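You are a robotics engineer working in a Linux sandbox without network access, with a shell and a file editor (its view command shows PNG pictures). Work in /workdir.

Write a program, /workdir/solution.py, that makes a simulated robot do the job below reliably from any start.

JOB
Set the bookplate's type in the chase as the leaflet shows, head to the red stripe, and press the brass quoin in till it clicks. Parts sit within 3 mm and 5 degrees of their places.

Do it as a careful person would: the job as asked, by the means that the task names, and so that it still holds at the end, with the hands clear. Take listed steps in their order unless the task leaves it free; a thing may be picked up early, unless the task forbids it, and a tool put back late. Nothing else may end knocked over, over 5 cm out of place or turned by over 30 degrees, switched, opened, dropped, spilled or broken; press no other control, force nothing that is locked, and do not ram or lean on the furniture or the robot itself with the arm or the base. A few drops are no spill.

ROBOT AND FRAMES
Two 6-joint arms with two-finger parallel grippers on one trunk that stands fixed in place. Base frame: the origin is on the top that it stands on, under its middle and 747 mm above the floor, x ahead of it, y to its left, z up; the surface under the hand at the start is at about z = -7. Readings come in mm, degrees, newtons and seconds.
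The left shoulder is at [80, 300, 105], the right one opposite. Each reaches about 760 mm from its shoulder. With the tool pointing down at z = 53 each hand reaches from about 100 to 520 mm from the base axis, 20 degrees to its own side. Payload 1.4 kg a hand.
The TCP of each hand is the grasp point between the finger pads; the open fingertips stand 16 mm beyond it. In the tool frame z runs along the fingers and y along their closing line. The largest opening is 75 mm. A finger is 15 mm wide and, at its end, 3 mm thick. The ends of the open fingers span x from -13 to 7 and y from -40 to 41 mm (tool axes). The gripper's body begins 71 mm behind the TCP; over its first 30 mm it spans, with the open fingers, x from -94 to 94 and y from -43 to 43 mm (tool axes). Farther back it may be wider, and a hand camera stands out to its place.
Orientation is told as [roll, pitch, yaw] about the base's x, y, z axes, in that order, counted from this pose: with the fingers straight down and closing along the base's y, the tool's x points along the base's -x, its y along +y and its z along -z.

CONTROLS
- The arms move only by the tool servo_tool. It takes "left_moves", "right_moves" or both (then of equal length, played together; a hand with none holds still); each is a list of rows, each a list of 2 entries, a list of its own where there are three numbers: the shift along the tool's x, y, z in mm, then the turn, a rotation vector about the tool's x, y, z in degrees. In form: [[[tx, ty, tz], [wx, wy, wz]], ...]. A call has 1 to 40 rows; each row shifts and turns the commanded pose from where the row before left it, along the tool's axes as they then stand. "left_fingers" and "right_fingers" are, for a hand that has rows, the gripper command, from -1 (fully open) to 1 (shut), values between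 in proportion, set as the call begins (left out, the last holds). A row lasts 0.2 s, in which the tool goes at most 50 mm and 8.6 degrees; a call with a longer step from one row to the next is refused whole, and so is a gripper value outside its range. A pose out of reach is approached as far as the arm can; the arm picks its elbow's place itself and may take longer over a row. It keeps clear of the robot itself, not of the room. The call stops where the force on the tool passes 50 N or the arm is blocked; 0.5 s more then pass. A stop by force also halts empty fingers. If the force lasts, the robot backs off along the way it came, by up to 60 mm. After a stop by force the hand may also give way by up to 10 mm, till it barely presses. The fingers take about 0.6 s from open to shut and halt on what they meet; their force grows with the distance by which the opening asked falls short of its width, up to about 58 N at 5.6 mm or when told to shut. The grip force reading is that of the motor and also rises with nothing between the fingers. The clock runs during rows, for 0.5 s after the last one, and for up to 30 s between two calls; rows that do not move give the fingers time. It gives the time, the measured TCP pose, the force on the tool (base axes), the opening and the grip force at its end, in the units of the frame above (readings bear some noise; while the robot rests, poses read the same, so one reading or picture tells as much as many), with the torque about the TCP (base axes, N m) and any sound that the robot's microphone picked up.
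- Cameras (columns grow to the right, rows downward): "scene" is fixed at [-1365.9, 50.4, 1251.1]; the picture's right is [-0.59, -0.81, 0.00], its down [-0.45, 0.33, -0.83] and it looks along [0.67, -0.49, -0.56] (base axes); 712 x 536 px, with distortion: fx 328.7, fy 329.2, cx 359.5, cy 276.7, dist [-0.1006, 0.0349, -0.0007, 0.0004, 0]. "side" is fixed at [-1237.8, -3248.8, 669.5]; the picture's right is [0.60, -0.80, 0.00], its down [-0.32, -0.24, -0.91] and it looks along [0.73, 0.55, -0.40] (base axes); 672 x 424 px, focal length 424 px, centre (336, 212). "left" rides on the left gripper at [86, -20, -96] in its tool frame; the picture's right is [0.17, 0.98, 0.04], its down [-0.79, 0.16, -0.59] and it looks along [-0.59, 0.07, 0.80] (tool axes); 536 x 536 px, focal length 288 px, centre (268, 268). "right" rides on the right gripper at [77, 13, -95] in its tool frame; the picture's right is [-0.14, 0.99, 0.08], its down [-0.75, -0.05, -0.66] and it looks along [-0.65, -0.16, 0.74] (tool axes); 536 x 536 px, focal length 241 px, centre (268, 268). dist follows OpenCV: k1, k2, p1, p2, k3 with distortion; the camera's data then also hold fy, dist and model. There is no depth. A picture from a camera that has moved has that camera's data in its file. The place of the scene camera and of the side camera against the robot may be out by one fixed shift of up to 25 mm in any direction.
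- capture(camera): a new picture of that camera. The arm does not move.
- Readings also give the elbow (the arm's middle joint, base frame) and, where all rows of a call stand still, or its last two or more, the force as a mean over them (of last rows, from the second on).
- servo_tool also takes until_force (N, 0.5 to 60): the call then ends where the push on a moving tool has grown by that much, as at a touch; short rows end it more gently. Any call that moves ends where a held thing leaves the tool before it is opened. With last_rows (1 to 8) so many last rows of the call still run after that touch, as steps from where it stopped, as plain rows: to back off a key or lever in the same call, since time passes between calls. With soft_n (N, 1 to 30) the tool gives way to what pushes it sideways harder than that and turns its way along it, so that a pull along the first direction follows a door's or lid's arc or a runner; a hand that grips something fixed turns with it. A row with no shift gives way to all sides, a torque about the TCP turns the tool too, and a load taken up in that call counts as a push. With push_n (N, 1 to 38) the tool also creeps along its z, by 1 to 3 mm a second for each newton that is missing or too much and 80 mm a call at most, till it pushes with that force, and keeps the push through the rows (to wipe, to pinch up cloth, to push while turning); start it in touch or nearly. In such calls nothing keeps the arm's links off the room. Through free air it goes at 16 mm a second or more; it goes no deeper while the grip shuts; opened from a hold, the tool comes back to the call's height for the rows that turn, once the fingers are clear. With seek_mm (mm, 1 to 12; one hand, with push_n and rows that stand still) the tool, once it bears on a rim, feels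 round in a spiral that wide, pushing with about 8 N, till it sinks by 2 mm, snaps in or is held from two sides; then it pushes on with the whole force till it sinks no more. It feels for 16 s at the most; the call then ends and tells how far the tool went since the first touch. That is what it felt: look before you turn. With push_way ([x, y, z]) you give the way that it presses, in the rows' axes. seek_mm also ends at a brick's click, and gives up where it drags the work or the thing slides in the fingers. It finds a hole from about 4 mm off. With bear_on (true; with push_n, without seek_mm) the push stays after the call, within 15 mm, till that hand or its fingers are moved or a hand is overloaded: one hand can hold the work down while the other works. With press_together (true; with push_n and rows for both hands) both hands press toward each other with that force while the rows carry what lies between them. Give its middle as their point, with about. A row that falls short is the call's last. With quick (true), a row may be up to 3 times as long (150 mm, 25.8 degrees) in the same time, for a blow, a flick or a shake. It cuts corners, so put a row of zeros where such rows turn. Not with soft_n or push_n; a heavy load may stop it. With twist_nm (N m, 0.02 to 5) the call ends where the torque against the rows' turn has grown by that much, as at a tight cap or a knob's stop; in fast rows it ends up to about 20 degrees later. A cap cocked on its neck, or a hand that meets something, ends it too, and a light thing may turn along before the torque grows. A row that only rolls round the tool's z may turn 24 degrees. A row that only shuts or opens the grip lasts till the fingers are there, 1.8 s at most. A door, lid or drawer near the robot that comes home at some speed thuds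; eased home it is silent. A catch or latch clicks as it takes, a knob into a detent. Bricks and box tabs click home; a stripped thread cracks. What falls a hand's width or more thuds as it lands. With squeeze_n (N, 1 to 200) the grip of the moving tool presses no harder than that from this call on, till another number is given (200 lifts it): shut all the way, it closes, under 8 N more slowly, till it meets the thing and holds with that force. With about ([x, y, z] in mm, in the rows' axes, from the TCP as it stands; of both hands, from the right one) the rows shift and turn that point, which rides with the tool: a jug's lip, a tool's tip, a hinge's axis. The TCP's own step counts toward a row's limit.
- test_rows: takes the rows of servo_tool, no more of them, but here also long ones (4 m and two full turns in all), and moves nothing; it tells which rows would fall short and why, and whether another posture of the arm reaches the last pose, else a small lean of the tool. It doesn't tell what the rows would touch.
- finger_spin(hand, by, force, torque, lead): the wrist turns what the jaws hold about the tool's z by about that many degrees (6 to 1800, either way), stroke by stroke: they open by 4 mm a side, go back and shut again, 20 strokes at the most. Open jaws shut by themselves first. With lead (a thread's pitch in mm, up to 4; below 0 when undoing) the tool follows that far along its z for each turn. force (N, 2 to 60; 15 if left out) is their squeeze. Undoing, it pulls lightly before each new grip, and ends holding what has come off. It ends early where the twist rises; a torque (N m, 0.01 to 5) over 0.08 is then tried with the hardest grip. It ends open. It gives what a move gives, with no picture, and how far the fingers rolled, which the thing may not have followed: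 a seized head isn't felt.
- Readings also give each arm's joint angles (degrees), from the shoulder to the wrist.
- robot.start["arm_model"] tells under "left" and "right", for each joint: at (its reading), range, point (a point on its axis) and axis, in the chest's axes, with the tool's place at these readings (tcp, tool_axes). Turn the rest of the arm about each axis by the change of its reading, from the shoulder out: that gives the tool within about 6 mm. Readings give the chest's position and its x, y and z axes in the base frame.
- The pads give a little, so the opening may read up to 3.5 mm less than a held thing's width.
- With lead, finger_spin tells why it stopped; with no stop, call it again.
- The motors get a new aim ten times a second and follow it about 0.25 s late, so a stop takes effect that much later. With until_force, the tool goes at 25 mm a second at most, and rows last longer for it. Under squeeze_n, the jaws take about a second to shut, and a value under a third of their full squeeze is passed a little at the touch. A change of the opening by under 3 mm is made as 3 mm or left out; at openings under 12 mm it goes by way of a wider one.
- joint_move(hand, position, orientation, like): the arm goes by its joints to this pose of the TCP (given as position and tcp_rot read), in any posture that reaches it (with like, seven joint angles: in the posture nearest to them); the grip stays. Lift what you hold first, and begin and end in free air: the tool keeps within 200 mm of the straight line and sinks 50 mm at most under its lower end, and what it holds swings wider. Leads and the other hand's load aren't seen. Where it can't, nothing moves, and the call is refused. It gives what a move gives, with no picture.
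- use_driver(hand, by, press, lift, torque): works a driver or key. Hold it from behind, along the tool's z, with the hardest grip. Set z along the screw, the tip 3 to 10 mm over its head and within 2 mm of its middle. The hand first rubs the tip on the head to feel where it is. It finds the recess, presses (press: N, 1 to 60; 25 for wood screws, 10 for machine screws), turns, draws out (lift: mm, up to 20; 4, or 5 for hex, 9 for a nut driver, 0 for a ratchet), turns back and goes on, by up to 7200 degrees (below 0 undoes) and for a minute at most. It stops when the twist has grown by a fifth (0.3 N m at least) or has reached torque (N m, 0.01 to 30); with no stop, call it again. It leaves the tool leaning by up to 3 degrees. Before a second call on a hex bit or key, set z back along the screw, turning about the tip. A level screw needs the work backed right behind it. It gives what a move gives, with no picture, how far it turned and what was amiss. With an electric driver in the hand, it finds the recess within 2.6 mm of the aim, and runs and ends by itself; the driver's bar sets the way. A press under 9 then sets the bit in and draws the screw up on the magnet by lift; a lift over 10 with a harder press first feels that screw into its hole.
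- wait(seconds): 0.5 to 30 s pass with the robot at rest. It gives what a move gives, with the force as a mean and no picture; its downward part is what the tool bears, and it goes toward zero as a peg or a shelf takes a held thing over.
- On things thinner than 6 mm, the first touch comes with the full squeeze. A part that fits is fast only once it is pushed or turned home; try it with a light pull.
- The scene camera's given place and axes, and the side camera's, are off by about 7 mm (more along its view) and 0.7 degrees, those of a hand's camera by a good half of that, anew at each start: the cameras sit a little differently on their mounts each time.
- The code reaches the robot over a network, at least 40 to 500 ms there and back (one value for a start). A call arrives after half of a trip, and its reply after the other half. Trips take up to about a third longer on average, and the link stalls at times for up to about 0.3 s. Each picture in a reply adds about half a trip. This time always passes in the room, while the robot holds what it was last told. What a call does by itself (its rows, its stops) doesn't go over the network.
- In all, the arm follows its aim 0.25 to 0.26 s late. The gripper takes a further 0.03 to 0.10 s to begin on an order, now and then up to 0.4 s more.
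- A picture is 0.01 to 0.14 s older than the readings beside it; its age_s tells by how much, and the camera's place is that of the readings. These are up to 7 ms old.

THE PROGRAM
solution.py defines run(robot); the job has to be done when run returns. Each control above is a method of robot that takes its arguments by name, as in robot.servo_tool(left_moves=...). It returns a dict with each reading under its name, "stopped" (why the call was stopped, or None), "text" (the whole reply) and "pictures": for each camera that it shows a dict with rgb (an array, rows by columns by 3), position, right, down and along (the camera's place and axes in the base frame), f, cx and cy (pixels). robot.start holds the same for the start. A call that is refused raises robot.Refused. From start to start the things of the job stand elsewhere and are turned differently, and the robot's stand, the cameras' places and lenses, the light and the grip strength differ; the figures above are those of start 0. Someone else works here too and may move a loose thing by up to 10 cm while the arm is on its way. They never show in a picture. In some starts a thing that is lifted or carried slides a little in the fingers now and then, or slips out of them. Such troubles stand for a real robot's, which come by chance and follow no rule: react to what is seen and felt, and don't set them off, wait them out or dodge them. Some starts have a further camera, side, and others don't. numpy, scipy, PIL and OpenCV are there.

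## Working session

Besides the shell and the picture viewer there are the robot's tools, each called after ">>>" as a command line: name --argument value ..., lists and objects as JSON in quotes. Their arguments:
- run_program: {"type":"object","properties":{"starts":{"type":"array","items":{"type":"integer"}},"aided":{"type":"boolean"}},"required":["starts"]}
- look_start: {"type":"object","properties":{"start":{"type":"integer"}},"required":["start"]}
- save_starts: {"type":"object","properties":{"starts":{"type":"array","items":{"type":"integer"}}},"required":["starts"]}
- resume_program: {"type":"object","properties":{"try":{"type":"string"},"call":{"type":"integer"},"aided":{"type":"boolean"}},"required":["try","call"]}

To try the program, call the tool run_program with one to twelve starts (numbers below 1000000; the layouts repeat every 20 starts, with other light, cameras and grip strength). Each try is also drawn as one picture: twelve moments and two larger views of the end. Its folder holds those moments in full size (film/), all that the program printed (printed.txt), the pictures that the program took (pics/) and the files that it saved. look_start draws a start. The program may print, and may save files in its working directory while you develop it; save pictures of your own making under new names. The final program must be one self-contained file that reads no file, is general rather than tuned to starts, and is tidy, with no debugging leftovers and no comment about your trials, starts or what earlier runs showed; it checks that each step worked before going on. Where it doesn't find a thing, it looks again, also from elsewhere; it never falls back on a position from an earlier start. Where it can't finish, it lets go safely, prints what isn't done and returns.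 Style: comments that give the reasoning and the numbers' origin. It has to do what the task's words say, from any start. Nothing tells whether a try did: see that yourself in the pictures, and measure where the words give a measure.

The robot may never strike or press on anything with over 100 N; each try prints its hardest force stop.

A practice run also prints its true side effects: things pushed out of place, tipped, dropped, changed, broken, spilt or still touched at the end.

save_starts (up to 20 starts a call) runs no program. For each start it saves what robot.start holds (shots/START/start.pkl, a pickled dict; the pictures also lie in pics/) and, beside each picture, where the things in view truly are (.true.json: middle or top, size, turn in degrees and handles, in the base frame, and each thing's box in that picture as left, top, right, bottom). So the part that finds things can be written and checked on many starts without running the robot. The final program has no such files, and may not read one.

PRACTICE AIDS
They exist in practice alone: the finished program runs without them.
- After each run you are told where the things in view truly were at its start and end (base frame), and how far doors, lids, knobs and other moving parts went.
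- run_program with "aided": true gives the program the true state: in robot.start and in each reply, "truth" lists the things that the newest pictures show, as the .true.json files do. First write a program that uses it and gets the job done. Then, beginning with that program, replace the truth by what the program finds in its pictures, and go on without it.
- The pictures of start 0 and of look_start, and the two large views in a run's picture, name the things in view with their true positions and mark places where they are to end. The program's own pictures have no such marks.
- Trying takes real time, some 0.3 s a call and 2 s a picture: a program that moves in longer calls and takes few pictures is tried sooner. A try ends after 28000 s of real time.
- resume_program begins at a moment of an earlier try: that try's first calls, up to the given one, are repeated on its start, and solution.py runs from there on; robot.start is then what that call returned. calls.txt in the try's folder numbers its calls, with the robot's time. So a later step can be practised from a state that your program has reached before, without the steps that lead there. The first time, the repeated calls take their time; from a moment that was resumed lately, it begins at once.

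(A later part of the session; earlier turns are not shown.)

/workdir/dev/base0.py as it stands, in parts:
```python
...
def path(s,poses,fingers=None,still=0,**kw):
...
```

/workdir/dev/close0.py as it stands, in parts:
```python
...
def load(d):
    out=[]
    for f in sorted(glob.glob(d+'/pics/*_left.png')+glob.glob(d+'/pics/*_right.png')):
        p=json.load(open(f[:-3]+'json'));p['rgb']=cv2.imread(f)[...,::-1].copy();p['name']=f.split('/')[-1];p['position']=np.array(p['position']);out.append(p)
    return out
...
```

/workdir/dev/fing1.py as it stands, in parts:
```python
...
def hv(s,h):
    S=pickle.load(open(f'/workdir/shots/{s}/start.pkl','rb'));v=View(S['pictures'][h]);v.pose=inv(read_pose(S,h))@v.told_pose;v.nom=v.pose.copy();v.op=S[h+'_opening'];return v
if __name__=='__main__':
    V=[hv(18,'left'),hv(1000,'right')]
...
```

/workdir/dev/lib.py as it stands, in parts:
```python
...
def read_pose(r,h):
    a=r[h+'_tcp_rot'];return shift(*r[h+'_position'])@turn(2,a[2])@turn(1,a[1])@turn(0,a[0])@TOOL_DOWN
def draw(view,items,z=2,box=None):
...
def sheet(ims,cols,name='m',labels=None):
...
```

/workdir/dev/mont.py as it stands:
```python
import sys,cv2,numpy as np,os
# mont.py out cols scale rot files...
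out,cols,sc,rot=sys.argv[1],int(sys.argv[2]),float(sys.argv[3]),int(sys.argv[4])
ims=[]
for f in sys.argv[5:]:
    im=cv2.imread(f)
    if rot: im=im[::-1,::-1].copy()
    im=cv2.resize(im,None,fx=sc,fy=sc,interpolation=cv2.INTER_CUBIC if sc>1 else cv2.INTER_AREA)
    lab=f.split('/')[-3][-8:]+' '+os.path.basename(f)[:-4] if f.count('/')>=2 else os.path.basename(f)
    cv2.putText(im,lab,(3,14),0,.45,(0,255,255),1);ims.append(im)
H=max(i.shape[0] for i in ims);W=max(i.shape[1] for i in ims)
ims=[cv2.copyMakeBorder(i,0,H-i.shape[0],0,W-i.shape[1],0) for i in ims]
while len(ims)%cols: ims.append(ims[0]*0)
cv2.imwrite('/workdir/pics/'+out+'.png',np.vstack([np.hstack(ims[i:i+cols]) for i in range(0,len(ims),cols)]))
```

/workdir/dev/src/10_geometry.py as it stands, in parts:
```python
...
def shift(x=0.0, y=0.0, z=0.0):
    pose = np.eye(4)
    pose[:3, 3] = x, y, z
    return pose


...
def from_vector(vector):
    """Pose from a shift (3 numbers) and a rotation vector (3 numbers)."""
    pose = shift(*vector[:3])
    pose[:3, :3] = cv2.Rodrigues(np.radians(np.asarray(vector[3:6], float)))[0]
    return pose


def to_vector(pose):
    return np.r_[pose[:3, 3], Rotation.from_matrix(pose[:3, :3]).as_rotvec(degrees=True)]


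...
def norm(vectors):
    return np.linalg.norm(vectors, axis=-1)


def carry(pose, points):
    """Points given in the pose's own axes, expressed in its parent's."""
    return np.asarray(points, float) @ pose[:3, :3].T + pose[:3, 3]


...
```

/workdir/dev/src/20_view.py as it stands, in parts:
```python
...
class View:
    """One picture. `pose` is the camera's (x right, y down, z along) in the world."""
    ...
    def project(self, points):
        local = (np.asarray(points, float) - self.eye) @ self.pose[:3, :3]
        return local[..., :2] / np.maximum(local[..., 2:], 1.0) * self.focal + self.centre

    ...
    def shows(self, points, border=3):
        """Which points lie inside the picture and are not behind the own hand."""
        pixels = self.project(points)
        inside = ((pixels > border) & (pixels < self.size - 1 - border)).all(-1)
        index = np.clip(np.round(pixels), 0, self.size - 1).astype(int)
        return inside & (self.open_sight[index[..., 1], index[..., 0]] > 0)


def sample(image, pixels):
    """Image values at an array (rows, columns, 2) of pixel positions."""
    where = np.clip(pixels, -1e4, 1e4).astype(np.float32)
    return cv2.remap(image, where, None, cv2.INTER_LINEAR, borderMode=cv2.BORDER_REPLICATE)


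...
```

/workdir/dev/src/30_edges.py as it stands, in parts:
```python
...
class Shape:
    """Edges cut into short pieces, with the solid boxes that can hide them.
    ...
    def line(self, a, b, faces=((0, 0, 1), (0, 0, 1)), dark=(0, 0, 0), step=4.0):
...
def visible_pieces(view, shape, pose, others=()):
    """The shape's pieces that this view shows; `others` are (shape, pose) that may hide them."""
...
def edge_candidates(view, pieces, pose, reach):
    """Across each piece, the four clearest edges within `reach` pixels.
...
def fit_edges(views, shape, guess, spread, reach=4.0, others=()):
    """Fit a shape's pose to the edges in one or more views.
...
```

>>> run_program --starts '[101,102,103,104,106,110,112,115,116,117]' --aided true

```text
start 101: the program ran to its end; ended at 73 s after 32 calls; force stops 0; side effects: none; picture: runs/010_start101/film.png
truly, at the start (base frame, mm): type chase middle [168.0, -9.0, 2.0], turned -88.0 degrees; star block middle [444.0, -257.0, 1.0], turned -143.0 degrees; letter e block middle [304.0, 237.0, 1.0], turned -42.0 degrees; star block middle [23.0, 455.0, 1.0], turned -97.0 degrees; letter l block middle [355.0, 524.0, 1.0], turned 161.0 degrees; letter i block middle [158.0, 169.0, 1.0], turned -150.0 degrees; letter b block middle [340.0, 376.0, 1.0], turned -21.0 degrees; letter r block middle [369.0, 104.0, 1.0], turned -114.0 degrees; letter i block middle [143.0, 244.0, 1.0], turned -27.0 degrees; letter s block middle [395.0, -222.0, 1.0], turned -27.0 degrees; wooden reglet middle [309.0, 101.0, 0.0], turned 95.0 degrees; metal furniture bar middle [270.0, -197.0, 0.0], turned -83.0 degrees; spring quoin middle [381.0, -138.0, -2.0], turned 153.0 degrees; letter p block middle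 [382.0, 273.0, 7.0], turned -109.0 degrees; marble bookend middle [477.0, -435.0, 58.0], turned -49.0 degrees; bookplate leaflet middle [535.0, 175.0, 127.0], turned -90.0 degrees
truly, at the end (base frame, mm): type chase middle [168.0, -9.0, 2.0], turned -88.0 degrees; star block middle [444.0, -257.0, 1.0], turned -143.0 degrees; letter e block middle [304.0, 237.0, 1.0], turned -42.0 degrees; letter x block middle [234.0, 421.0, 1.0], turned -132.0 degrees; star block middle [23.0, 455.0, 1.0], turned -97.0 degrees; letter l block middle [355.0, 524.0, 1.0], turned 161.0 degrees; letter i block middle [158.0, 169.0, 1.0], turned -150.0 degrees; letter b block middle [340.0, 376.0, 1.0], turned -21.0 degrees; letter r block middle [369.0, 104.0, 1.0], turned -114.0 degrees; letter i block middle [143.0, 244.0, 1.0], turned -27.0 degrees; letter s block middle [395.0, -222.0, 1.0], turned -27.0 degrees; wooden reglet middle [309.0, 101.0, 0.0], turned 95.0 degrees; metal furniture bar middle [270.0, -197.0, 0.0], turned -83.0 degrees; spring quoin middle [381.0, -138.0, -2.0], turned 153.0 degrees; letter f block middle [249.0, 296.0, 0.0], turned -115.0 degrees; linen cloth middle [259.0, -368.0, 11.0], its own corners [[230.0, -359.0, -9.0], [159.0, -439.0, 7.0], [370.0, -414.0, -9.0], [287.0, -305.0, -9.0]], 25% lying open

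start 102: the program ran to its end; ended at 78 s after 32 calls; force stops 0; side effects: none; picture: runs/010_start102/film.png
truly, at the start (base frame, mm): type chase middle [357.0, -32.0, 10.0], turned 167.0 degrees; star block middle [367.0, 95.0, 10.0], turned 162.0 degrees; letter e block middle [445.0, -280.0, 10.0], turned -85.0 degrees; letter x block middle [333.0, 321.0, 10.0], turned -74.0 degrees; star block middle [246.0, -159.0, 10.0], turned -38.0 degrees; letter l block middle [525.0, 222.0, 10.0], turned 178.0 degrees; letter i block middle [234.0, 73.0, 10.0], turned 155.0 degrees; letter b block middle [285.0, 189.0, 10.0], turned 78.0 degrees; letter r block middle [481.0, -328.0, 10.0], turned 8.0 degrees; letter i block middle [229.0, 222.0, 10.0], turned -18.0 degrees; letter s block middle [531.0, 322.0, 10.0], turned 65.0 degrees; wooden reglet middle [144.0, -223.0, 8.0], turned 143.0 degrees; metal furniture bar middle [299.0, -248.0, 8.0], turned -103.0 degrees; spring quoin middle [407.0, -201.0, 6.0], turned -51.0 degrees; letter f block middle [447.0, 259.0, 15.0], turned -102.0 degrees; letter p block middle [397.0, 192.0, 11.0], turned -45.0 degrees
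truly, at the end (base frame, mm): type chase middle [357.0, -32.0, 10.0], turned 167.0 degrees; star block middle [367.0, 95.0, 10.0], turned 162.0 degrees; letter e block middle [445.0, -280.0, 10.0], turned -85.0 degrees; letter x block middle [333.0, 321.0, 10.0], turned -74.0 degrees; star block middle [246.0, -159.0, 10.0], turned -38.0 degrees; letter l block middle [525.0, 222.0, 10.0], turned 178.0 degrees; letter i block middle [234.0, 73.0, 10.0], turned 155.0 degrees; letter b block middle [285.0, 189.0, 10.0], turned 78.0 degrees; letter r block middle [481.0, -328.0, 10.0], turned 8.0 degrees; letter i block middle [229.0, 222.0, 10.0], turned -18.0 degrees; letter s block middle [531.0, 322.0, 10.0], turned 65.0 degrees; wooden reglet middle [144.0, -223.0, 8.0], turned 143.0 degrees; metal furniture bar middle [299.0, -248.0, 8.0], turned -103.0 degrees; spring quoin middle [407.0, -201.0, 6.0], turned -51.0 degrees; linen cloth middle [224.0, -435.0, 19.0], its own corners [[198.0, -420.0, -1.0], [110.0, -482.0, 15.0], [322.0, -505.0, -1.0], [266.0, -380.0, -1.0]], 25% lying open; letter p block middle [397.0, 192.0, 11.0], turned -45.0 degrees

start 103: the program ran to its end; ended at 86 s after 32 calls; force stops 0; side effects: none; picture: runs/010_start103/film.png
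truly, at the start (base frame, mm): type chase middle [197.0, 12.0, 3.0], turned -92.0 degrees; star block middle [328.0, 270.0, 3.0], turned -92.0 degrees; letter e block middle [365.0, 200.0, 3.0], turned 38.0 degrees; letter x block middle [277.0, -394.0, 3.0], turned -109.0 degrees; star block middle [443.0, 15.0, 3.0], turned 93.0 degrees; letter l block middle [481.0, 117.0, 3.0], turned 159.0 degrees; letter i block middle [439.0, -114.0, 3.0], turned -57.0 degrees; letter b block middle [227.0, 154.0, 3.0], turned -175.0 degrees; letter r block middle [316.0, -219.0, 3.0], turned 66.0 degrees; letter i block middle [228.0, -276.0, 3.0], turned 98.0 degrees; wooden reglet middle [380.0, -416.0, 1.0], turned -144.0 degrees; metal furniture bar middle [389.0, -94.0, 1.0], turned 71.0 degrees; spring quoin middle [233.0, -167.0, -1.0], turned -175.0 degrees; letter f block middle [313.0, 168.0, 3.0], turned -121.0 degrees; letter p block middle [419.0, 72.0, 6.0], turned -83.0 degrees; bookplate leaflet middle [604.0, -141.0, 127.0], turned -101.0 degrees
truly, at the end (base frame, mm): type chase middle [197.0, 12.0, 3.0], turned -92.0 degrees; letter e block middle [365.0, 200.0, 3.0], turned 38.0 degrees; letter x block middle [277.0, -394.0, 3.0], turned -109.0 degrees; star block middle [443.0, 15.0, 3.0], turned 93.0 degrees; letter l block middle [481.0, 117.0, 3.0], turned 159.0 degrees; letter i block middle [439.0, -114.0, 3.0], turned -57.0 degrees; letter b block middle [227.0, 154.0, 3.0], turned -175.0 degrees; letter r block middle [316.0, -219.0, 3.0], turned 66.0 degrees; letter i block middle [228.0, -276.0, 3.0], turned 98.0 degrees; wooden reglet middle [380.0, -416.0, 1.0], turned -144.0 degrees; metal furniture bar middle [389.0, -94.0, 1.0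], turned 71.0 degrees; spring quoin middle [233.0, -167.0, -1.0], turned -175.0 degrees; letter f block middle [313.0, 168.0, 3.0], turned -121.0 degrees; linen cloth middle [242.0, -552.0, 12.0], its own corners [[215.0, -539.0, -9.0], [133.0, -608.0, 7.0], [346.0, -614.0, -9.0], [280.0, -493.0, -9.0]], 25% lying open; letter p block middle [419.0, 72.0, 6.0], turned -83.0 degrees; bookplate leaflet middle [604.0, -141.0, 127.0], turned -101.0 degrees

start 104: the program ran to its end; ended at 74 s after 32 calls; force stops 0; side effects: none; picture: runs/010_start104/film.png
truly, at the start (base frame, mm): type chase middle [307.0, -78.0, 11.0], turned -105.0 degrees; star block middle [325.0, 304.0, 10.0], turned 167.0 degrees; letter e block middle [404.0, 221.0, 10.0], turned 179.0 degrees; letter x block middle [315.0, 93.0, 10.0], turned 28.0 degrees; star block middle [344.0, -257.0, 10.0], turned -51.0 degrees; letter l block middle [379.0, -358.0, 10.0], turned 92.0 degrees; letter i block middle [243.0, 196.0, 10.0], turned 74.0 degrees; letter b block middle [452.0, -49.0, 10.0], turned -172.0 degrees; letter r block middle [121.0, -20.0, 10.0], turned 179.0 degrees; letter s block middle [468.0, 37.0, 10.0], turned -12.0 degrees; wooden reglet middle [36.0, -80.0, 9.0], turned 169.0 degrees; metal furniture bar middle [257.0, -429.0, 9.0], turned 12.0 degrees; spring quoin middle [283.0, -302.0, 7.0], turned -103.0 degrees; letter f block middle [388.0, 160.0, 11.0], turned -113.0 degrees; spray bottle middle [528.0, 320.0, 133.0], turned -20.0 degrees; letter p block middle [406.0, 91.0, 9.0], turned -74.0 degrees
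truly, at the end (base frame, mm): type chase middle [307.0, -78.0, 11.0], turned -105.0 degrees; star block middle [325.0, 304.0, 10.0], turned 167.0 degrees; letter e block middle [404.0, 221.0, 10.0], turned 179.0 degrees; letter x block middle [315.0, 93.0, 10.0], turned 28.0 degrees; star block middle [344.0, -257.0, 10.0], turned -51.0 degrees; letter l block middle [379.0, -358.0, 10.0], turned 92.0 degrees; letter i block middle [243.0, 196.0, 10.0], turned 74.0 degrees; letter b block middle [452.0, -49.0, 10.0], turned -172.0 degrees; letter r block middle [121.0, -20.0, 10.0], turned 179.0 degrees; letter i block middle [171.0, -214.0, 10.0], turned 33.0 degrees; letter s block middle [468.0, 37.0, 10.0], turned -12.0 degrees; wooden reglet middle [36.0, -80.0, 9.0], turned 169.0 degrees; metal furniture bar middle [257.0, -429.0, 9.0], turned 12.0 degrees; spring quoin middle [283.0, -302.0, 7.0], turned -103.0 degrees; letter f block middle [388.0, 160.0, 11.0], turned -113.0 degrees; linen cloth middle [168.0, -532.0, 19.0], its own corners [[142.0, -516.0, -1.0], [53.0, -575.0, 15.0], [264.0, -605.0, -1.0], [212.0, -478.0, -1.0]], 25% lying open

start 106: the program ran to its end; ended at 72 s after 32 calls; force stops 0; side effects: none; picture: runs/010_start106/film.png
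truly, at the start (base frame, mm): type chase middle [295.0, -90.0, 7.0], turned 5.0 degrees; letter e block middle [331.0, 274.0, 6.0], turned 134.0 degrees; letter x block middle [173.0, -173.0, 6.0], turned 38.0 degrees; star block middle [369.0, 199.0, 6.0], turned -128.0 degrees; letter l block middle [8.0, 134.0, 6.0], turned -59.0 degrees; letter i block middle [228.0, 56.0, 6.0], turned 151.0 degrees; letter b block middle [228.0, 155.0, 6.0], turned -43.0 degrees; letter r block middle [274.0, 355.0, 6.0], turned -51.0 degrees; letter i block middle [352.0, -252.0, 6.0], turned 157.0 degrees; letter s block middle [484.0, 235.0, 6.0], turned 103.0 degrees; wooden reglet middle [334.0, -377.0, 5.0], turned 54.0 degrees; metal furniture bar middle [613.0, -327.0, 5.0], turned 14.0 degrees; spring quoin middle [422.0, -389.0, 3.0], turned 124.0 degrees; letter f block middle [327.0, 162.0, 13.0], turned -121.0 degrees; glue bottle middle [561.0, 405.0, 83.0], turned -133.0 degrees; letter p block middle [409.0, 126.0, 8.0], turned -94.0 degrees
truly, at the end (base frame, mm): type chase middle [295.0, -90.0, 7.0], turned 5.0 degrees; star block middle [269.0, -287.0, 6.0], turned 156.0 degrees; letter e block middle [331.0, 274.0, 6.0], turned 134.0 degrees; letter x block middle [173.0, -173.0, 6.0], turned 38.0 degrees; star block middle [369.0, 199.0, 6.0], turned -128.0 degrees; letter l block middle [8.0, 134.0, 6.0], turned -59.0 degrees; letter i block middle [228.0, 56.0, 6.0], turned 151.0 degrees; letter b block middle [228.0, 155.0, 6.0], turned -43.0 degrees; letter i block middle [352.0, -252.0, 6.0], turned 157.0 degrees; letter s block middle [484.0, 235.0, 6.0], turned 103.0 degrees; wooden reglet middle [334.0, -377.0, 5.0], turned 54.0 degrees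; metal furniture bar middle [613.0, -327.0, 5.0], turned 14.0 degrees; spring quoin middle [422.0, -389.0, 3.0], turned 124.0 degrees; letter f block middle [327.0, 162.0, 13.0], turned -121.0 degrees; marble bookend middle [182.0, -541.0, 63.0], turned 159.0 degrees; letter p block middle [409.0, 126.0, 8.0], turned -94.0 degrees

start 110: the program ran to its end; ended at 85 s after 32 calls; force stops 0; side effects: none; picture: runs/010_start110/film.png
truly, at the start (base frame, mm): type chase middle [337.0, -7.0, 3.0], turned -77.0 degrees; star block middle [397.0, 249.0, 3.0], turned -9.0 degrees; letter e block middle [402.0, -150.0, 3.0], turned 84.0 degrees; letter x block middle [122.0, -146.0, 3.0], turned 117.0 degrees; star block middle [449.0, 206.0, 3.0], turned 170.0 degrees; letter l block middle [279.0, 349.0, 3.0], turned 43.0 degrees; letter i block middle [434.0, 311.0, 3.0], turned 46.0 degrees; letter b block middle [284.0, 261.0, 3.0], turned -158.0 degrees; letter r block middle [467.0, 76.0, 3.0], turned 11.0 degrees; letter i block middle [170.0, -217.0, 3.0], turned -172.0 degrees; letter s block middle [303.0, 115.0, 3.0], turned 138.0 degrees; wooden reglet middle [140.0, -79.0, 1.0], turned 177.0 degrees; metal furniture bar middle [375.0, -302.0, 1.0], turned 14.0 degrees; spring quoin middle [370.0, -221.0, -1.0], turned 21.0 degrees; letter f block middle [331.0, 201.0, 3.0], turned -33.0 degrees; letter p block middle [386.0, 165.0, 2.0], turned -66.0 degrees
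truly, at the end (base frame, mm): type chase middle [337.0, -7.0, 3.0], turned -77.0 degrees; star block middle [397.0, 249.0, 3.0], turned -9.0 degrees; letter e block middle [402.0, -150.0, 3.0], turned 84.0 degrees; letter x block middle [122.0, -146.0, 3.0], turned 117.0 degrees; star block middle [449.0, 206.0, 3.0], turned 170.0 degrees; letter i block middle [434.0, 311.0, 3.0], turned 46.0 degrees; letter b block middle [284.0, 261.0, 3.0], turned -158.0 degrees; letter r block middle [467.0, 76.0, 3.0], turned 11.0 degrees; letter i block middle [170.0, -217.0, 3.0], turned -172.0 degrees; letter s block middle [303.0, 115.0, 3.0], turned 138.0 degrees; wooden reglet middle [140.0, -79.0, 1.0], turned 177.0 degrees; metal furniture bar middle [375.0, -302.0, 1.0], turned 14.0 degrees; spring quoin middle [370.0, -221.0, -1.0], turned 21.0 degrees; letter f block middle [331.0, 201.0, 3.0], turned -33.0 degrees; glue bottle middle [240.0, 510.0, 79.0], turned 125.0 degrees; letter p block middle [386.0, 165.0, 2.0], turned -66.0 degrees

start 112: the program ran to its end; ended at 82 s after 32 calls; force stops 0; side effects: none; picture: runs/010_start112/film.png
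truly, at the start (base frame, mm): type chase middle [353.0, -40.0, 6.0], turned 38.0 degrees; star block middle [333.0, -268.0, 6.0], turned 169.0 degrees; letter e block middle [219.0, 157.0, 6.0], turned 55.0 degrees; letter x block middle [324.0, 289.0, 6.0], turned -163.0 degrees; star block middle [398.0, 274.0, 6.0], turned -107.0 degrees; letter l block middle [392.0, 181.0, 6.0], turned 79.0 degrees; letter i block middle [457.0, 324.0, 6.0], turned 40.0 degrees; letter b block middle [219.0, 227.0, 6.0], turned 71.0 degrees; letter r block middle [197.0, -152.0, 6.0], turned 159.0 degrees; letter i block middle [119.0, 105.0, 6.0], turned 24.0 degrees; letter s block middle [360.0, -202.0, 6.0], turned -126.0 degrees; wooden reglet middle [363.0, -406.0, 4.0], turned 150.0 degrees; metal furniture bar middle [131.0, 1.0, 4.0], turned -29.0 degrees; spring quoin middle [513.0, -305.0, 3.0], turned -42.0 degrees; letter f block middle [327.0, 214.0, 7.0], turned -50.0 degrees; letter p block middle [425.0, 119.0, 6.0], turned -131.0 degrees
truly, at the end (base frame, mm): type chase middle [353.0, -40.0, 6.0], turned 38.0 degrees; star block middle [333.0, -268.0, 6.0], turned 169.0 degrees; letter e block middle [219.0, 157.0, 6.0], turned 55.0 degrees; letter x block middle [324.0, 289.0, 6.0], turned -163.0 degrees; star block middle [398.0, 274.0, 6.0], turned -107.0 degrees; letter l block middle [392.0, 181.0, 6.0], turned 79.0 degrees; letter b block middle [219.0, 227.0, 6.0], turned 71.0 degrees; letter r block middle [197.0, -152.0, 6.0], turned 159.0 degrees; letter i block middle [119.0, 105.0, 6.0], turned 24.0 degrees; letter s block middle [360.0, -202.0, 6.0], turned -126.0 degrees; wooden reglet middle [363.0, -406.0, 4.0], turned 150.0 degrees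; metal furniture bar middle [131.0, 1.0, 4.0], turned -29.0 degrees; spring quoin middle [513.0, -305.0, 3.0], turned -42.0 degrees; letter f block middle [327.0, 214.0, 7.0], turned -50.0 degrees; glue bottle middle [210.0, -501.0, 83.0], turned 168.0 degrees; letter p block middle [425.0, 119.0, 6.0], turned -131.0 degrees

start 115: the program ran to its end; ended at 73 s after 32 calls; force stops 0; side effects: none; picture: runs/010_start115/film.png
truly, at the start (base frame, mm): type chase middle [306.0, -68.0, 12.0], turned -75.0 degrees; star block middle [205.0, 57.0, 12.0], turned -158.0 degrees; letter e block middle [256.0, 111.0, 12.0], turned -92.0 degrees; letter x block middle [15.0, 168.0, 12.0], turned -76.0 degrees; star block middle [393.0, -298.0, 12.0], turned 0.0 degrees; letter i block middle [116.0, 52.0, 12.0], turned 69.0 degrees; letter b block middle [151.0, -63.0, 12.0], turned 116.0 degrees; letter r block middle [171.0, 141.0, 12.0], turned 7.0 degrees; letter i block middle [490.0, -427.0, 12.0], turned -46.0 degrees; letter s block middle [215.0, 249.0, 12.0], turned 159.0 degrees; wooden reglet middle [155.0, -195.0, 11.0], turned 106.0 degrees; metal furniture bar middle [380.0, -247.0, 11.0], turned -164.0 degrees; spring quoin middle [545.0, -288.0, 8.0], turned -45.0 degrees; letter p block middle [330.0, 138.0, 11.0], turned -123.0 degrees; letter f block middle [260.0, 203.0, 10.0], turned -86.0 degrees; bookplate leaflet middle [530.0, 62.0, 143.0], turned -79.0 degrees
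truly, at the end (base frame, mm): type chase middle [306.0, -68.0, 12.0], turned -75.0 degrees; star block middle [205.0, 57.0, 12.0], turned -158.0 degrees; letter e block middle [256.0, 111.0, 12.0], turned -92.0 degrees; letter x block middle [15.0, 168.0, 12.0], turned -76.0 degrees; star block middle [393.0, -298.0, 12.0], turned 0.0 degrees; letter i block middle [116.0, 52.0, 12.0], turned 69.0 degrees; letter b block middle [151.0, -63.0, 12.0], turned 116.0 degrees; letter r block middle [171.0, 141.0, 12.0], turned 7.0 degrees; letter i block middle [490.0, -427.0, 12.0], turned -46.0 degrees; letter s block middle [215.0, 249.0, 12.0], turned 159.0 degrees; wooden reglet middle [155.0, -195.0, 11.0], turned 106.0 degrees; metal furniture bar middle [380.0, -247.0, 11.0], turned -164.0 degrees; spring quoin middle [545.0, -288.0, 8.0], turned -45.0 degrees; glue bottle middle [170.0, -417.0, 87.0], turned 17.0 degrees; letter f block middle [260.0, 203.0, 10.0], turned -86.0 degrees; letter p block middle [330.0, 138.0, 11.0], turned -123.0 degrees

start 116: the program ran to its end; ended at 74 s after 32 calls; force stops 0; side effects: none; picture: runs/010_start116/film.png
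truly, at the start (base frame, mm): type chase middle [288.0, 115.0, 7.0], turned -114.0 degrees; star block middle [281.0, -155.0, 6.0], turned 63.0 degrees; letter e block middle [88.0, 162.0, 6.0], turned 91.0 degrees; letter x block middle [11.0, 436.0, 6.0], turned -35.0 degrees; star block middle [241.0, 577.0, 6.0], turned 69.0 degrees; letter l block middle [273.0, 408.0, 6.0], turned -151.0 degrees; letter i block middle [164.0, -87.0, 6.0], turned 166.0 degrees; letter b block middle [175.0, 377.0, 6.0], turned -73.0 degrees; letter r block middle [215.0, 275.0, 6.0], turned 94.0 degrees; letter i block middle [141.0, 3.0, 6.0], turned 113.0 degrees; letter s block middle [60.0, -147.0, 6.0], turned 160.0 degrees; wooden reglet middle [483.0, -140.0, 5.0], turned -79.0 degrees; metal furniture bar middle [324.0, -59.0, 5.0], turned -166.0 degrees; spring quoin middle [389.0, -158.0, 3.0], turned -155.0 degrees; letter p block middle [339.0, 278.0, 7.0], turned -98.0 degrees; bookplate leaflet middle [519.0, 167.0, 118.0], turned -88.0 degrees
truly, at the end (base frame, mm): type chase middle [288.0, 115.0, 7.0], turned -114.0 degrees; star block middle [281.0, -155.0, 6.0], turned 63.0 degrees; letter e block middle [88.0, 162.0, 6.0], turned 91.0 degrees; letter x block middle [11.0, 436.0, 6.0], turned -35.0 degrees; star block middle [241.0, 577.0, 6.0], turned 69.0 degrees; letter l block middle [273.0, 408.0, 6.0], turned -151.0 degrees; letter i block middle [164.0, -87.0, 6.0], turned 166.0 degrees; letter b block middle [175.0, 377.0, 6.0], turned -73.0 degrees; letter r block middle [215.0, 275.0, 6.0], turned 94.0 degrees; letter i block middle [141.0, 3.0, 6.0], turned 113.0 degrees; letter s block middle [60.0, -147.0, 6.0], turned 160.0 degrees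; wooden reglet middle [483.0, -140.0, 5.0], turned -79.0 degrees; metal furniture bar middle [324.0, -59.0, 5.0], turned -166.0 degrees; spring quoin middle [389.0, -158.0, 3.0], turned -155.0 degrees; linen cloth middle [262.0, -353.0, 16.0], its own corners [[233.0, -345.0, -4.0], [165.0, -427.0, 12.0], [375.0, -394.0, -4.0], [288.0, -288.0, -4.0]], 25% lying open; letter p block middle [339.0, 278.0, 7.0], turned -98.0 degrees

start 117: the program ran to its end; ended at 81 s after 32 calls; force stops 0; side effects: none; picture: runs/010_start117/film.png
truly, at the start (base frame, mm): type chase middle [381.0, 0.0, 12.0], turned -105.0 degrees; star block middle [430.0, 318.0, 12.0], turned 92.0 degrees; letter e block middle [162.0, -22.0, 12.0], turned -8.0 degrees; letter x block middle [433.0, 238.0, 12.0], turned -36.0 degrees; star block middle [222.0, -227.0, 12.0], turned 64.0 degrees; letter l block middle [161.0, 317.0, 12.0], turned 21.0 degrees; letter i block middle [301.0, 357.0, 12.0], turned 92.0 degrees; letter b block middle [567.0, 375.0, 12.0], turned 169.0 degrees; letter r block middle [519.0, -311.0, 12.0], turned -136.0 degrees; letter i block middle [483.0, -372.0, 12.0], turned -10.0 degrees; letter s block middle [464.0, 188.0, 12.0], turned -16.0 degrees; wooden reglet middle [383.0, -166.0, 10.0], turned 9.0 degrees; metal furniture bar middle [273.0, -324.0, 10.0], turned 152.0 degrees; spring quoin middle [394.0, -272.0, 8.0], turned 88.0 degrees; letter f block middle [325.0, 291.0, 16.0], turned -65.0 degrees; letter p block middle [379.0, 180.0, 11.0], turned -150.0 degrees
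truly, at the end (base frame, mm): type chase middle [381.0, 0.0, 12.0], turned -105.0 degrees; star block middle [430.0, 318.0, 12.0], turned 92.0 degrees; letter e block middle [162.0, -22.0, 12.0], turned -8.0 degrees; letter x block middle [433.0, 238.0, 12.0], turned -36.0 degrees; star block middle [222.0, -227.0, 12.0], turned 64.0 degrees; letter l block middle [161.0, 317.0, 12.0], turned 21.0 degrees; letter i block middle [301.0, 357.0, 12.0], turned 92.0 degrees; letter b block middle [567.0, 375.0, 12.0], turned 169.0 degrees; letter r block middle [519.0, -311.0, 12.0], turned -136.0 degrees; letter i block middle [483.0, -372.0, 12.0], turned -10.0 degrees; letter s block middle [464.0, 188.0, 12.0], turned -16.0 degrees; wooden reglet middle [383.0, -166.0, 10.0], turned 9.0 degrees; metal furniture bar middle [273.0, -324.0, 10.0], turned 152.0 degrees; spring quoin middle [394.0, -272.0, 8.0], turned 88.0 degrees; letter f block middle [325.0, 291.0, 16.0], turned -65.0 degrees; letter p block middle [379.0, 180.0, 11.0], turned -150.0 degrees
```

```bash
cd /workdir; cat runs/010_*/out.txt | head; ls runs/010_start116/pics | grep png | tr '\n' ' '; python3 dev/mont.py m 6 0.48 1 $(ls runs/010_start116/pics/*_left.png runs/010_start116/pics/*_right.png)
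```

```text
000_left.png 000_right.png 000_scene.png 000_side.png 002_left.png 005_right.png 008_left.png 010_left.png 013_left.png 016_left.png 019_left.png 021_left.png 024_left.png 028_right.png 030_right.png 033_right.png 036_right.png 039_right.png 041_right.png 
```

View /workdir/pics/m.png

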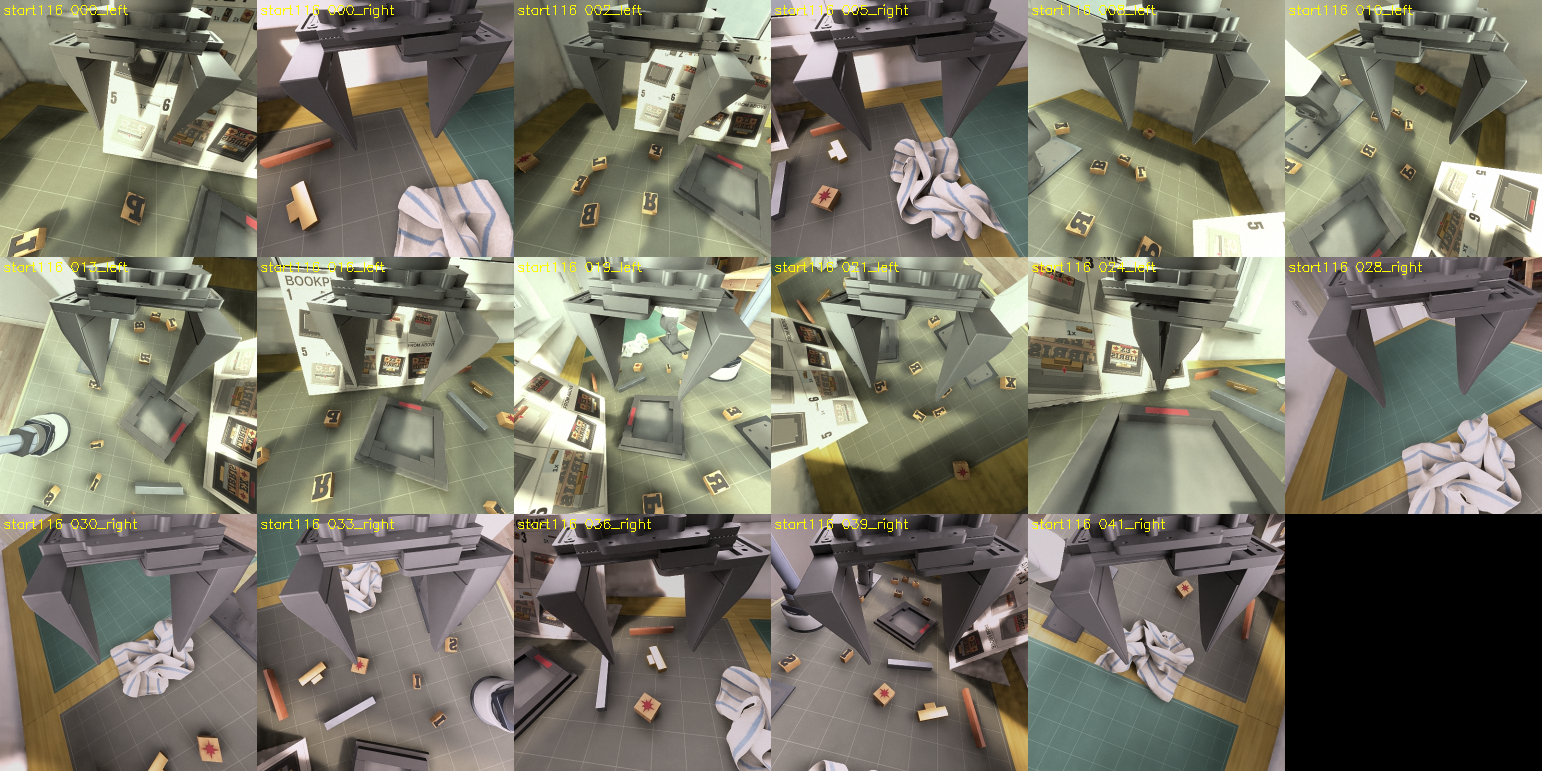

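```bash
cd /workdir/dev; cat > fing2.py <<'E'
from fing1 import *
import os
# params
P0=dict(tx=7.5,tz=17.3,fx=-2.2,fz=18.4,nx=12.0,t0=2.2,t1=5.2,t2=20.8,ox0=7.5,ox1=9.5,ox2=11,kz=-12.7,f1=-12,f2=-24,f3=-40,iy=0.)
K=list(P0)
def shape(p,op):
    s=Shape();h=op/2
    for g in(-1,1):
        out,inn,near=(0,g,0),(0,-g,0),(1,0,0)
        s.line((p['tx'],g*h,p['tz']),(p['nx'],g*(h+p['iy']),-45),(near,near),step=3)
        s.line((p['ox0'],g*(h+p['t0']),p['tz']),(p['ox1'],g*(h+p['t1']),p['kz']),(near,near),step=3)
        s.line((p['ox1'],g*(h+p['t1']),p['kz']),(p['ox2'],g*(h+p['t2']),-44),(near,near),step=3.5)
        s.line((p['tx'],g*h,p['tz']),(p['ox0'],g*(h+p['t0']),p['tz']),(near,near),step=1)
        far=[(p['tx'],p['tz']),(p['fx'],p['fz']),(p['f1'],0),(p['f2'],-20),(p['f3'],-40)]
        for a,b in zip(far,far[1:]): s.line((a[0],g*h,a[1]),(b[0],g*h,b[1]),(inn,inn),step=3)
    return s
def coarse(v,sh):
    g=cv2.GaussianBlur(np.log(v.rgb.astype(np.float32)+20),(0,0),1.2)
    gx,gy=cv2.Sobel(g,-1,1,0)/8,cv2.Sobel(g,-1,0,1)/8
    xx,yy,xy=(gx*gx).mean(2),(gy*gy).mean(2),(gx*gy).mean(2)
    F=np.dstack([xx-yy,2*xy])/(xx+yy+.02**2)[...,None]
    P=visible_pieces(v,sh,np.eye(4))
    D=np.array(list(itertools.product(np.arange(-10,10.1,.7),np.arange(-10,10.1,.7),np.arange(-15,15.1,1.5))))@v.pose[:3,:3].T
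    t=v.project(P[:,0]+P[:,1])-v.project(P[:,0]);a=2*np.arctan2(t[:,1],t[:,0])
    sc=-(sample(F,v.project(P[None,:,0]+D[:,None]))*np.c_[np.cos(a),np.sin(a)]).sum(2).mean(1)
    return D[sc.argmax()],sc.max()
if __name__=='__main__':
    S=sorted(int(s) for s in os.listdir('/workdir/shots') if s.isdigit())
    V=[hv(s,h) for s in S for h in('left','right')]
    p=dict(P0);sh=shape(p,75)
    for v in V:
        d,v.sc=coarse(v,sh);v.T=shift(*d)
    for it in range(6):
        sh=shape(p,75);A=[];B=[];n=len(sh.pieces)
        H=np.zeros((len(K),len(K)));G=np.zeros(len(K))
        dP=[]
        for k in K:
            q=dict(p);q[k]+=1e-4;dP.append(shape(q,75).pieces[:,0]-sh.pieces[:,0])
        for v in V:
            f=fit_edges([v],sh,shift(*v.T[:3,3]),[3,3,3,.25,.25,.25,0],reach=5 if it<2 else 3);v.T=f.pose;v.fit=f
            ok=v.shows(carry(v.T,sh.pieces[:,0]));P=sh.pieces[ok]
            m,nr,off,cl=edge_candidates(v,P,v.T,4);w=cl*np.exp(-.5*(off/(2 if it<2 else .9))**2);w/=w.sum(1,keepdims=True)+.25
            r=(w*off).sum(1)/(w.sum(1)+1e-9);w=w.sum(1)/.5**2
            J=np.array([((v.project(carry(v.T,P[:,0]+d[ok]))-m)*nr).sum(1)*1e4 for d in dP]+[((v.project(carry(v.T@from_vector(u*1e-4),P[:,0]))-m)*nr).sum(1)*1e4 for u in np.eye(6)]).T
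            pr=np.r_[np.zeros(len(K)),1/np.array([3,3,3,.25,.25,.25])**2]
            M=(J.T*w)@J+np.diag(pr);b=J.T@(w*r)-pr*np.r_[np.zeros(len(K)),to_vector(v.T)];k=len(K)
            X=M[:k,k:]@inv(M[k:,k:]);H+=M[:k,:k]-X@M[k:,:k];G+=b[:k]-X@b[k:]
        pr=np.full(len(K),1/3.**2);d=np.linalg.solve(H+np.diag(pr),G-pr*np.array([p[k]-P0[k] for k in K]))
        for k,x in zip(K,d):p[k]+=x
        print({k:round(float(x),1) for k,x in p.items()},np.mean([v.fit.score for v in V]))
    E=np.array([to_vector(v.T) for v in V]);print(E.mean(0),E.std(0),np.sort([v.fit.score for v in V]),np.std([v.T[:3,3]@v.pose[:3,:3] for v in V],0))
    o=np.argsort([v.fit.score for v in V])
    sheet([draw(V[i],[(shape(p,75),V[i].T)],2)[150:650,100:900] for i in(o[0],o[3],o[30],o[-1])],2)
E
time python3 fing2.py
```

```text
{'tx': 5.5, 'tz': 19.8, 'fx': -3.0, 'fz': 20.1, 'nx': 9.6, 't0': 2.0, 't1': 5.9, 't2': 22.7, 'ox0': 5.7, 'ox1': 7.2, 'ox2': 8.8, 'kz': -11.1, 'f1': -15.0, 'f2': -29.2, 'f3': -42.6, 'iy': 1.0} 0.47308712934796415
{'tx': 5.4, 'tz': 20.3, 'fx': -1.0, 'fz': 20.0, 'nx': 9.4, 't0': 1.7, 't1': 6.4, 't2': 24.1, 'ox0': 5.8, 'ox1': 7.2, 'ox2': 7.9, 'kz': -12.0, 'f1': -16.2, 'f2': -30.1, 'f3': -42.7, 'iy': 1.4} 0.5288051047800122
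{'tx': 5.4, 'tz': 21.2, 'fx': 1.0, 'fz': 21.5, 'nx': 9.9, 't0': 1.5, 't1': 6.3, 't2': 24.5, 'ox0': 6.1, 'ox1': 7.8, 'ox2': 8.0, 'kz': -12.7, 'f1': -17.5, 'f2': -30.6, 'f3': -43.4, 'iy': 1.2} 0.5727598121216555
{'tx': 5.2, 'tz': 20.6, 'fx': 1.7, 'fz': 21.0, 'nx': 10.1, 't0': 1.4, 't1': 6.3, 't2': 24.1, 'ox0': 6.3, 'ox1': 8.0, 'ox2': 8.0, 'kz': -14.3, 'f1': -17.4, 'f2': -30.4, 'f3': -43.2, 'iy': 1.0} 0.594461536892382
{'tx': 5.1, 'tz': 20.1, 'fx': 2.4, 'fz': 20.7, 'nx': 10.4, 't0': 1.3, 't1': 6.4, 't2': 23.7, 'ox0': 6.4, 'ox1': 8.2, 'ox2': 7.9, 'kz': -16.0, 'f1': -17.3, 'f2': -30.2, 'f3': -43.1, 'iy': 0.8} 0.5965276874908159
{'tx': 5.0, 'tz': 19.6, 'fx': 3.0, 'fz': 20.5, 'nx': 10.5, 't0': 1.2, 't1': 6.5, 't2': 23.7, 'ox0': 6.5, 'ox1': 8.4, 'ox2': 7.5, 'kz': -17.5, 'f1': -17.1, 'f2': -30.0, 'f3': -42.9, 'iy': 0.6} 0.6020299973179586
[-0.32 -0.37  1.11 -0.08  0.07 -0.02] [3.48 2.06 3.86 0.6  0.26 0.54] [0.45 0.49 0.49 0.5  0.51 0.51 0.51 0.53 0.55 0.56 0.56 0.56 0.57 0.57 0.58 0.58 0.58 0.59 0.59 0.59 0.59 0.6  0.6  0.6  0.6  0.6  0.6  0.61 0.61 0.61 0.61 0.61 0.61
 0.61 0.62 0.62 0.62 0.62 0.62 0.62 0.62 0.62 0.62 0.62 0.63 0.63 0.63 0.63 0.63 0.63 0.63 0.64 0.64 0.64 0.64 0.65 0.65 0.65 0.65 0.66 0.67 0.67 0.69 0.72] [2.09 2.44 4.58]
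real	0m12.466s
user	0m10.922s
sys	0m2.050s
```

View /workdir/pics/m.png

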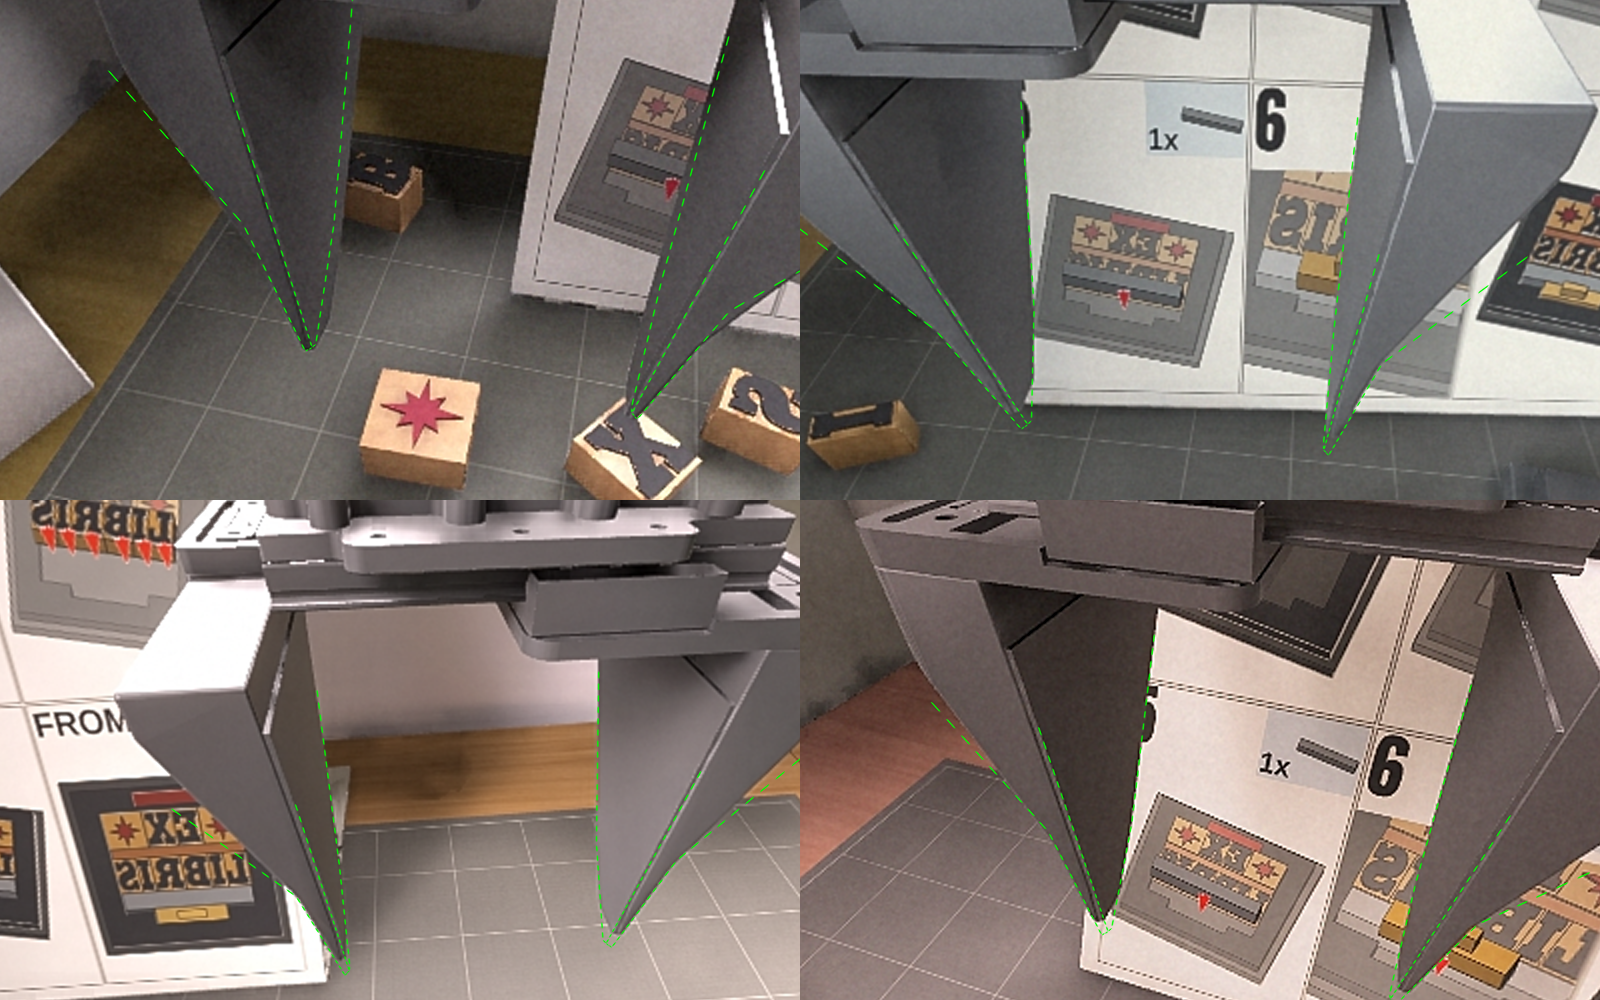

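```bash
cd /workdir/dev; cat > fing3.py <<'E'
from lib import *
def views(s,h,run='010'):
    L=pickle.load(open(f'/workdir/runs/{run}_start{s}/log.pkl','rb'));V=[]
    for e in L:
        if e['h']!=h: continue
        v=View(e['pic']);v.op=e['r'][h+'_opening'];v.pose=inv(read_pose(e['r'],h))@v.told_pose;V.append(v)
    return V
def field(rgb,sg=.8):
    g=cv2.GaussianBlur(np.log(rgb.astype(np.float32)+20),(0,0),sg)
    gx,gy=cv2.Sobel(g,-1,1,0)/8,cv2.Sobel(g,-1,0,1)/8
    xx,yy,xy=(gx*gx).mean(2),(gy*gy).mean(2),(gx*gy).mean(2)
    return np.dstack([xx-yy,2*xy])/np.sqrt((xx+yy+1e-9)*(xx+yy+.08**2))[...,None]
if __name__=='__main__':
    for s in(101,102,103,104,106,110,112,115,116,117): print(s,[(round(views(s,h)[0].focal),views(s,h)[0].eye.round()) for h in SIDE])
    V=[v for v in views(int(sys.argv[1]),sys.argv[2]) if v.op>70]
    F=norm(np.median([field(v.rgb) for v in V],0));M=np.mean([v.rgb for v in V],0)[...,::-1]
    im=np.clip(M*1.3-F[...,None]*150,0,255).astype(np.uint8)
    im=cv2.resize(im,None,fx=3,fy=3,interpolation=cv2.INTER_CUBIC)[600:1500]
    cv2.imwrite('/workdir/pics/m.png',im)
E
python3 fing3.py 116 left
```

```text
101 [(290, array([ 82., -15., -93.])), (254, array([ 83.,  14., -94.]))]
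102 [(269, array([ 84., -21., -95.])), (288, array([ 74.,  18., -92.]))]
103 [(265, array([ 83., -12., -92.])), (298, array([ 87.,  13., -96.]))]
104 [(274, array([ 83., -16., -93.])), (252, array([ 84.,  19., -95.]))]
106 [(274, array([ 79., -13., -93.])), (249, array([ 82.,  12., -93.]))]
110 [(247, array([ 84., -20., -97.])), (290, array([ 80.,  13., -96.]))]
112 [(257, array([ 84., -14., -97.])), (254, array([ 79.,  11., -92.]))]
115 [(299, array([ 84., -23., -96.])), (282, array([ 82.,  12., -93.]))]
116 [(242, array([ 82., -13., -94.])), (300, array([ 78.,  17., -96.]))]
117 [(298, array([ 81., -21., -96.])), (250, array([ 86.,  18., -96.]))]
```

View /workdir/pics/m.png

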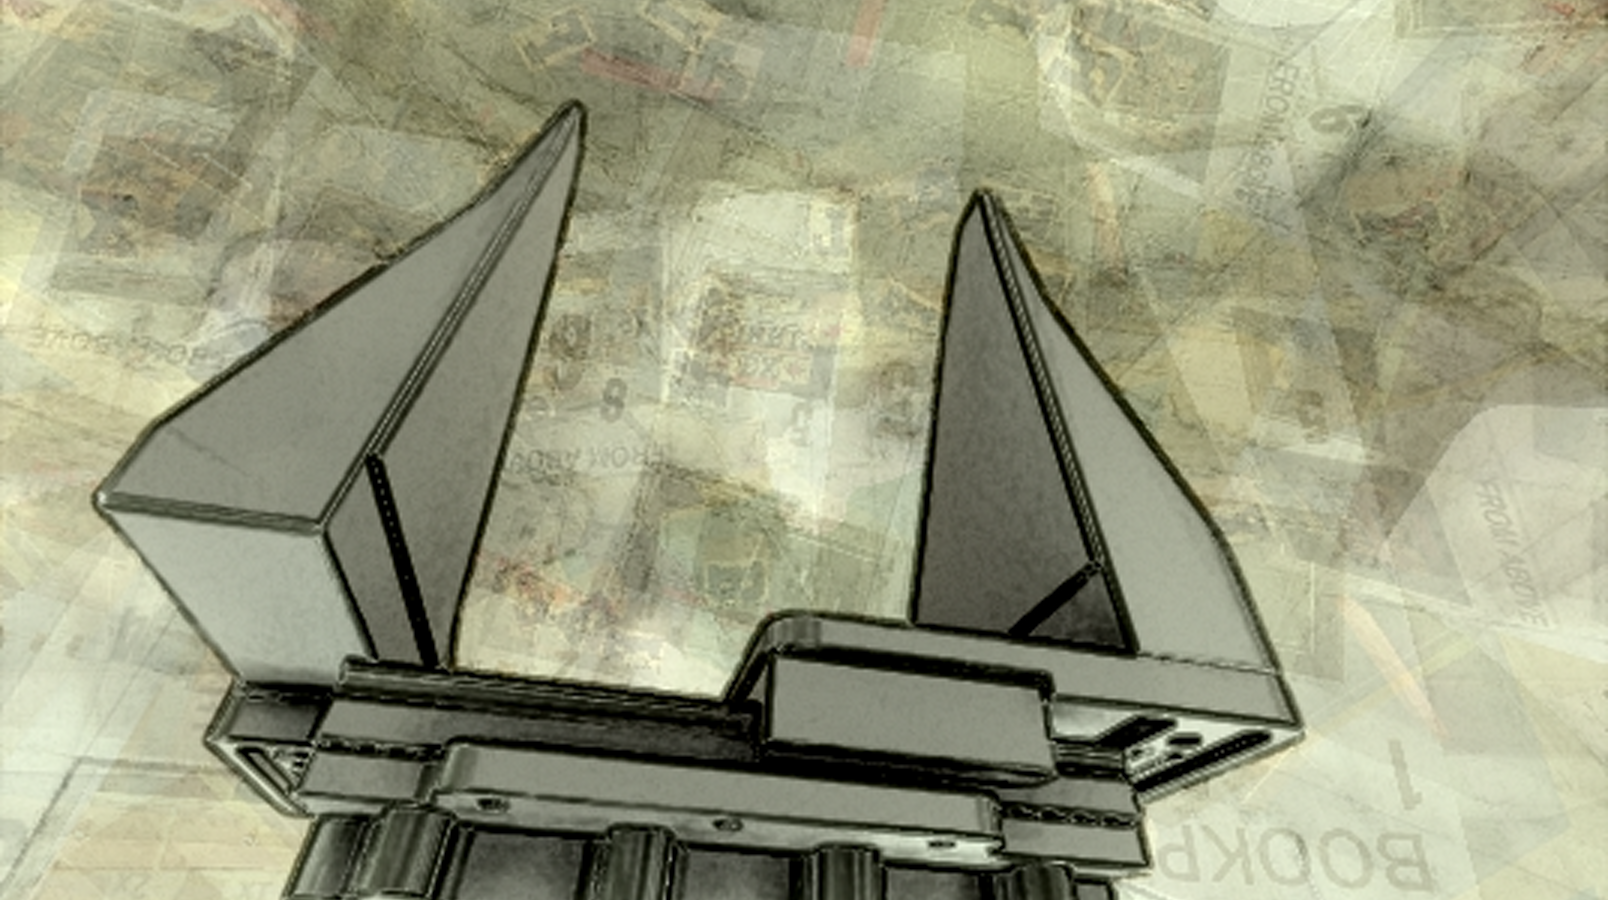

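```bash
cd /workdir/dev; python3 fing3.py 117 right >/dev/null; python3 - <<'E'
import sys;sys.path.insert(0,'/workdir/dev')
from fing3 import *
v=[v for v in views(116,'left') if v.op<10][0];print(v.op)
im=cv2.resize(np.clip(255*(v.rgb[...,::-1]/200.)**.6,0,255).astype(np.uint8),None,fx=3,fy=3,interpolation=cv2.INTER_CUBIC)[600:1400,400:1100]
cv2.imwrite('/workdir/pics/m2.png',im)
E
```

```text
0.0
```

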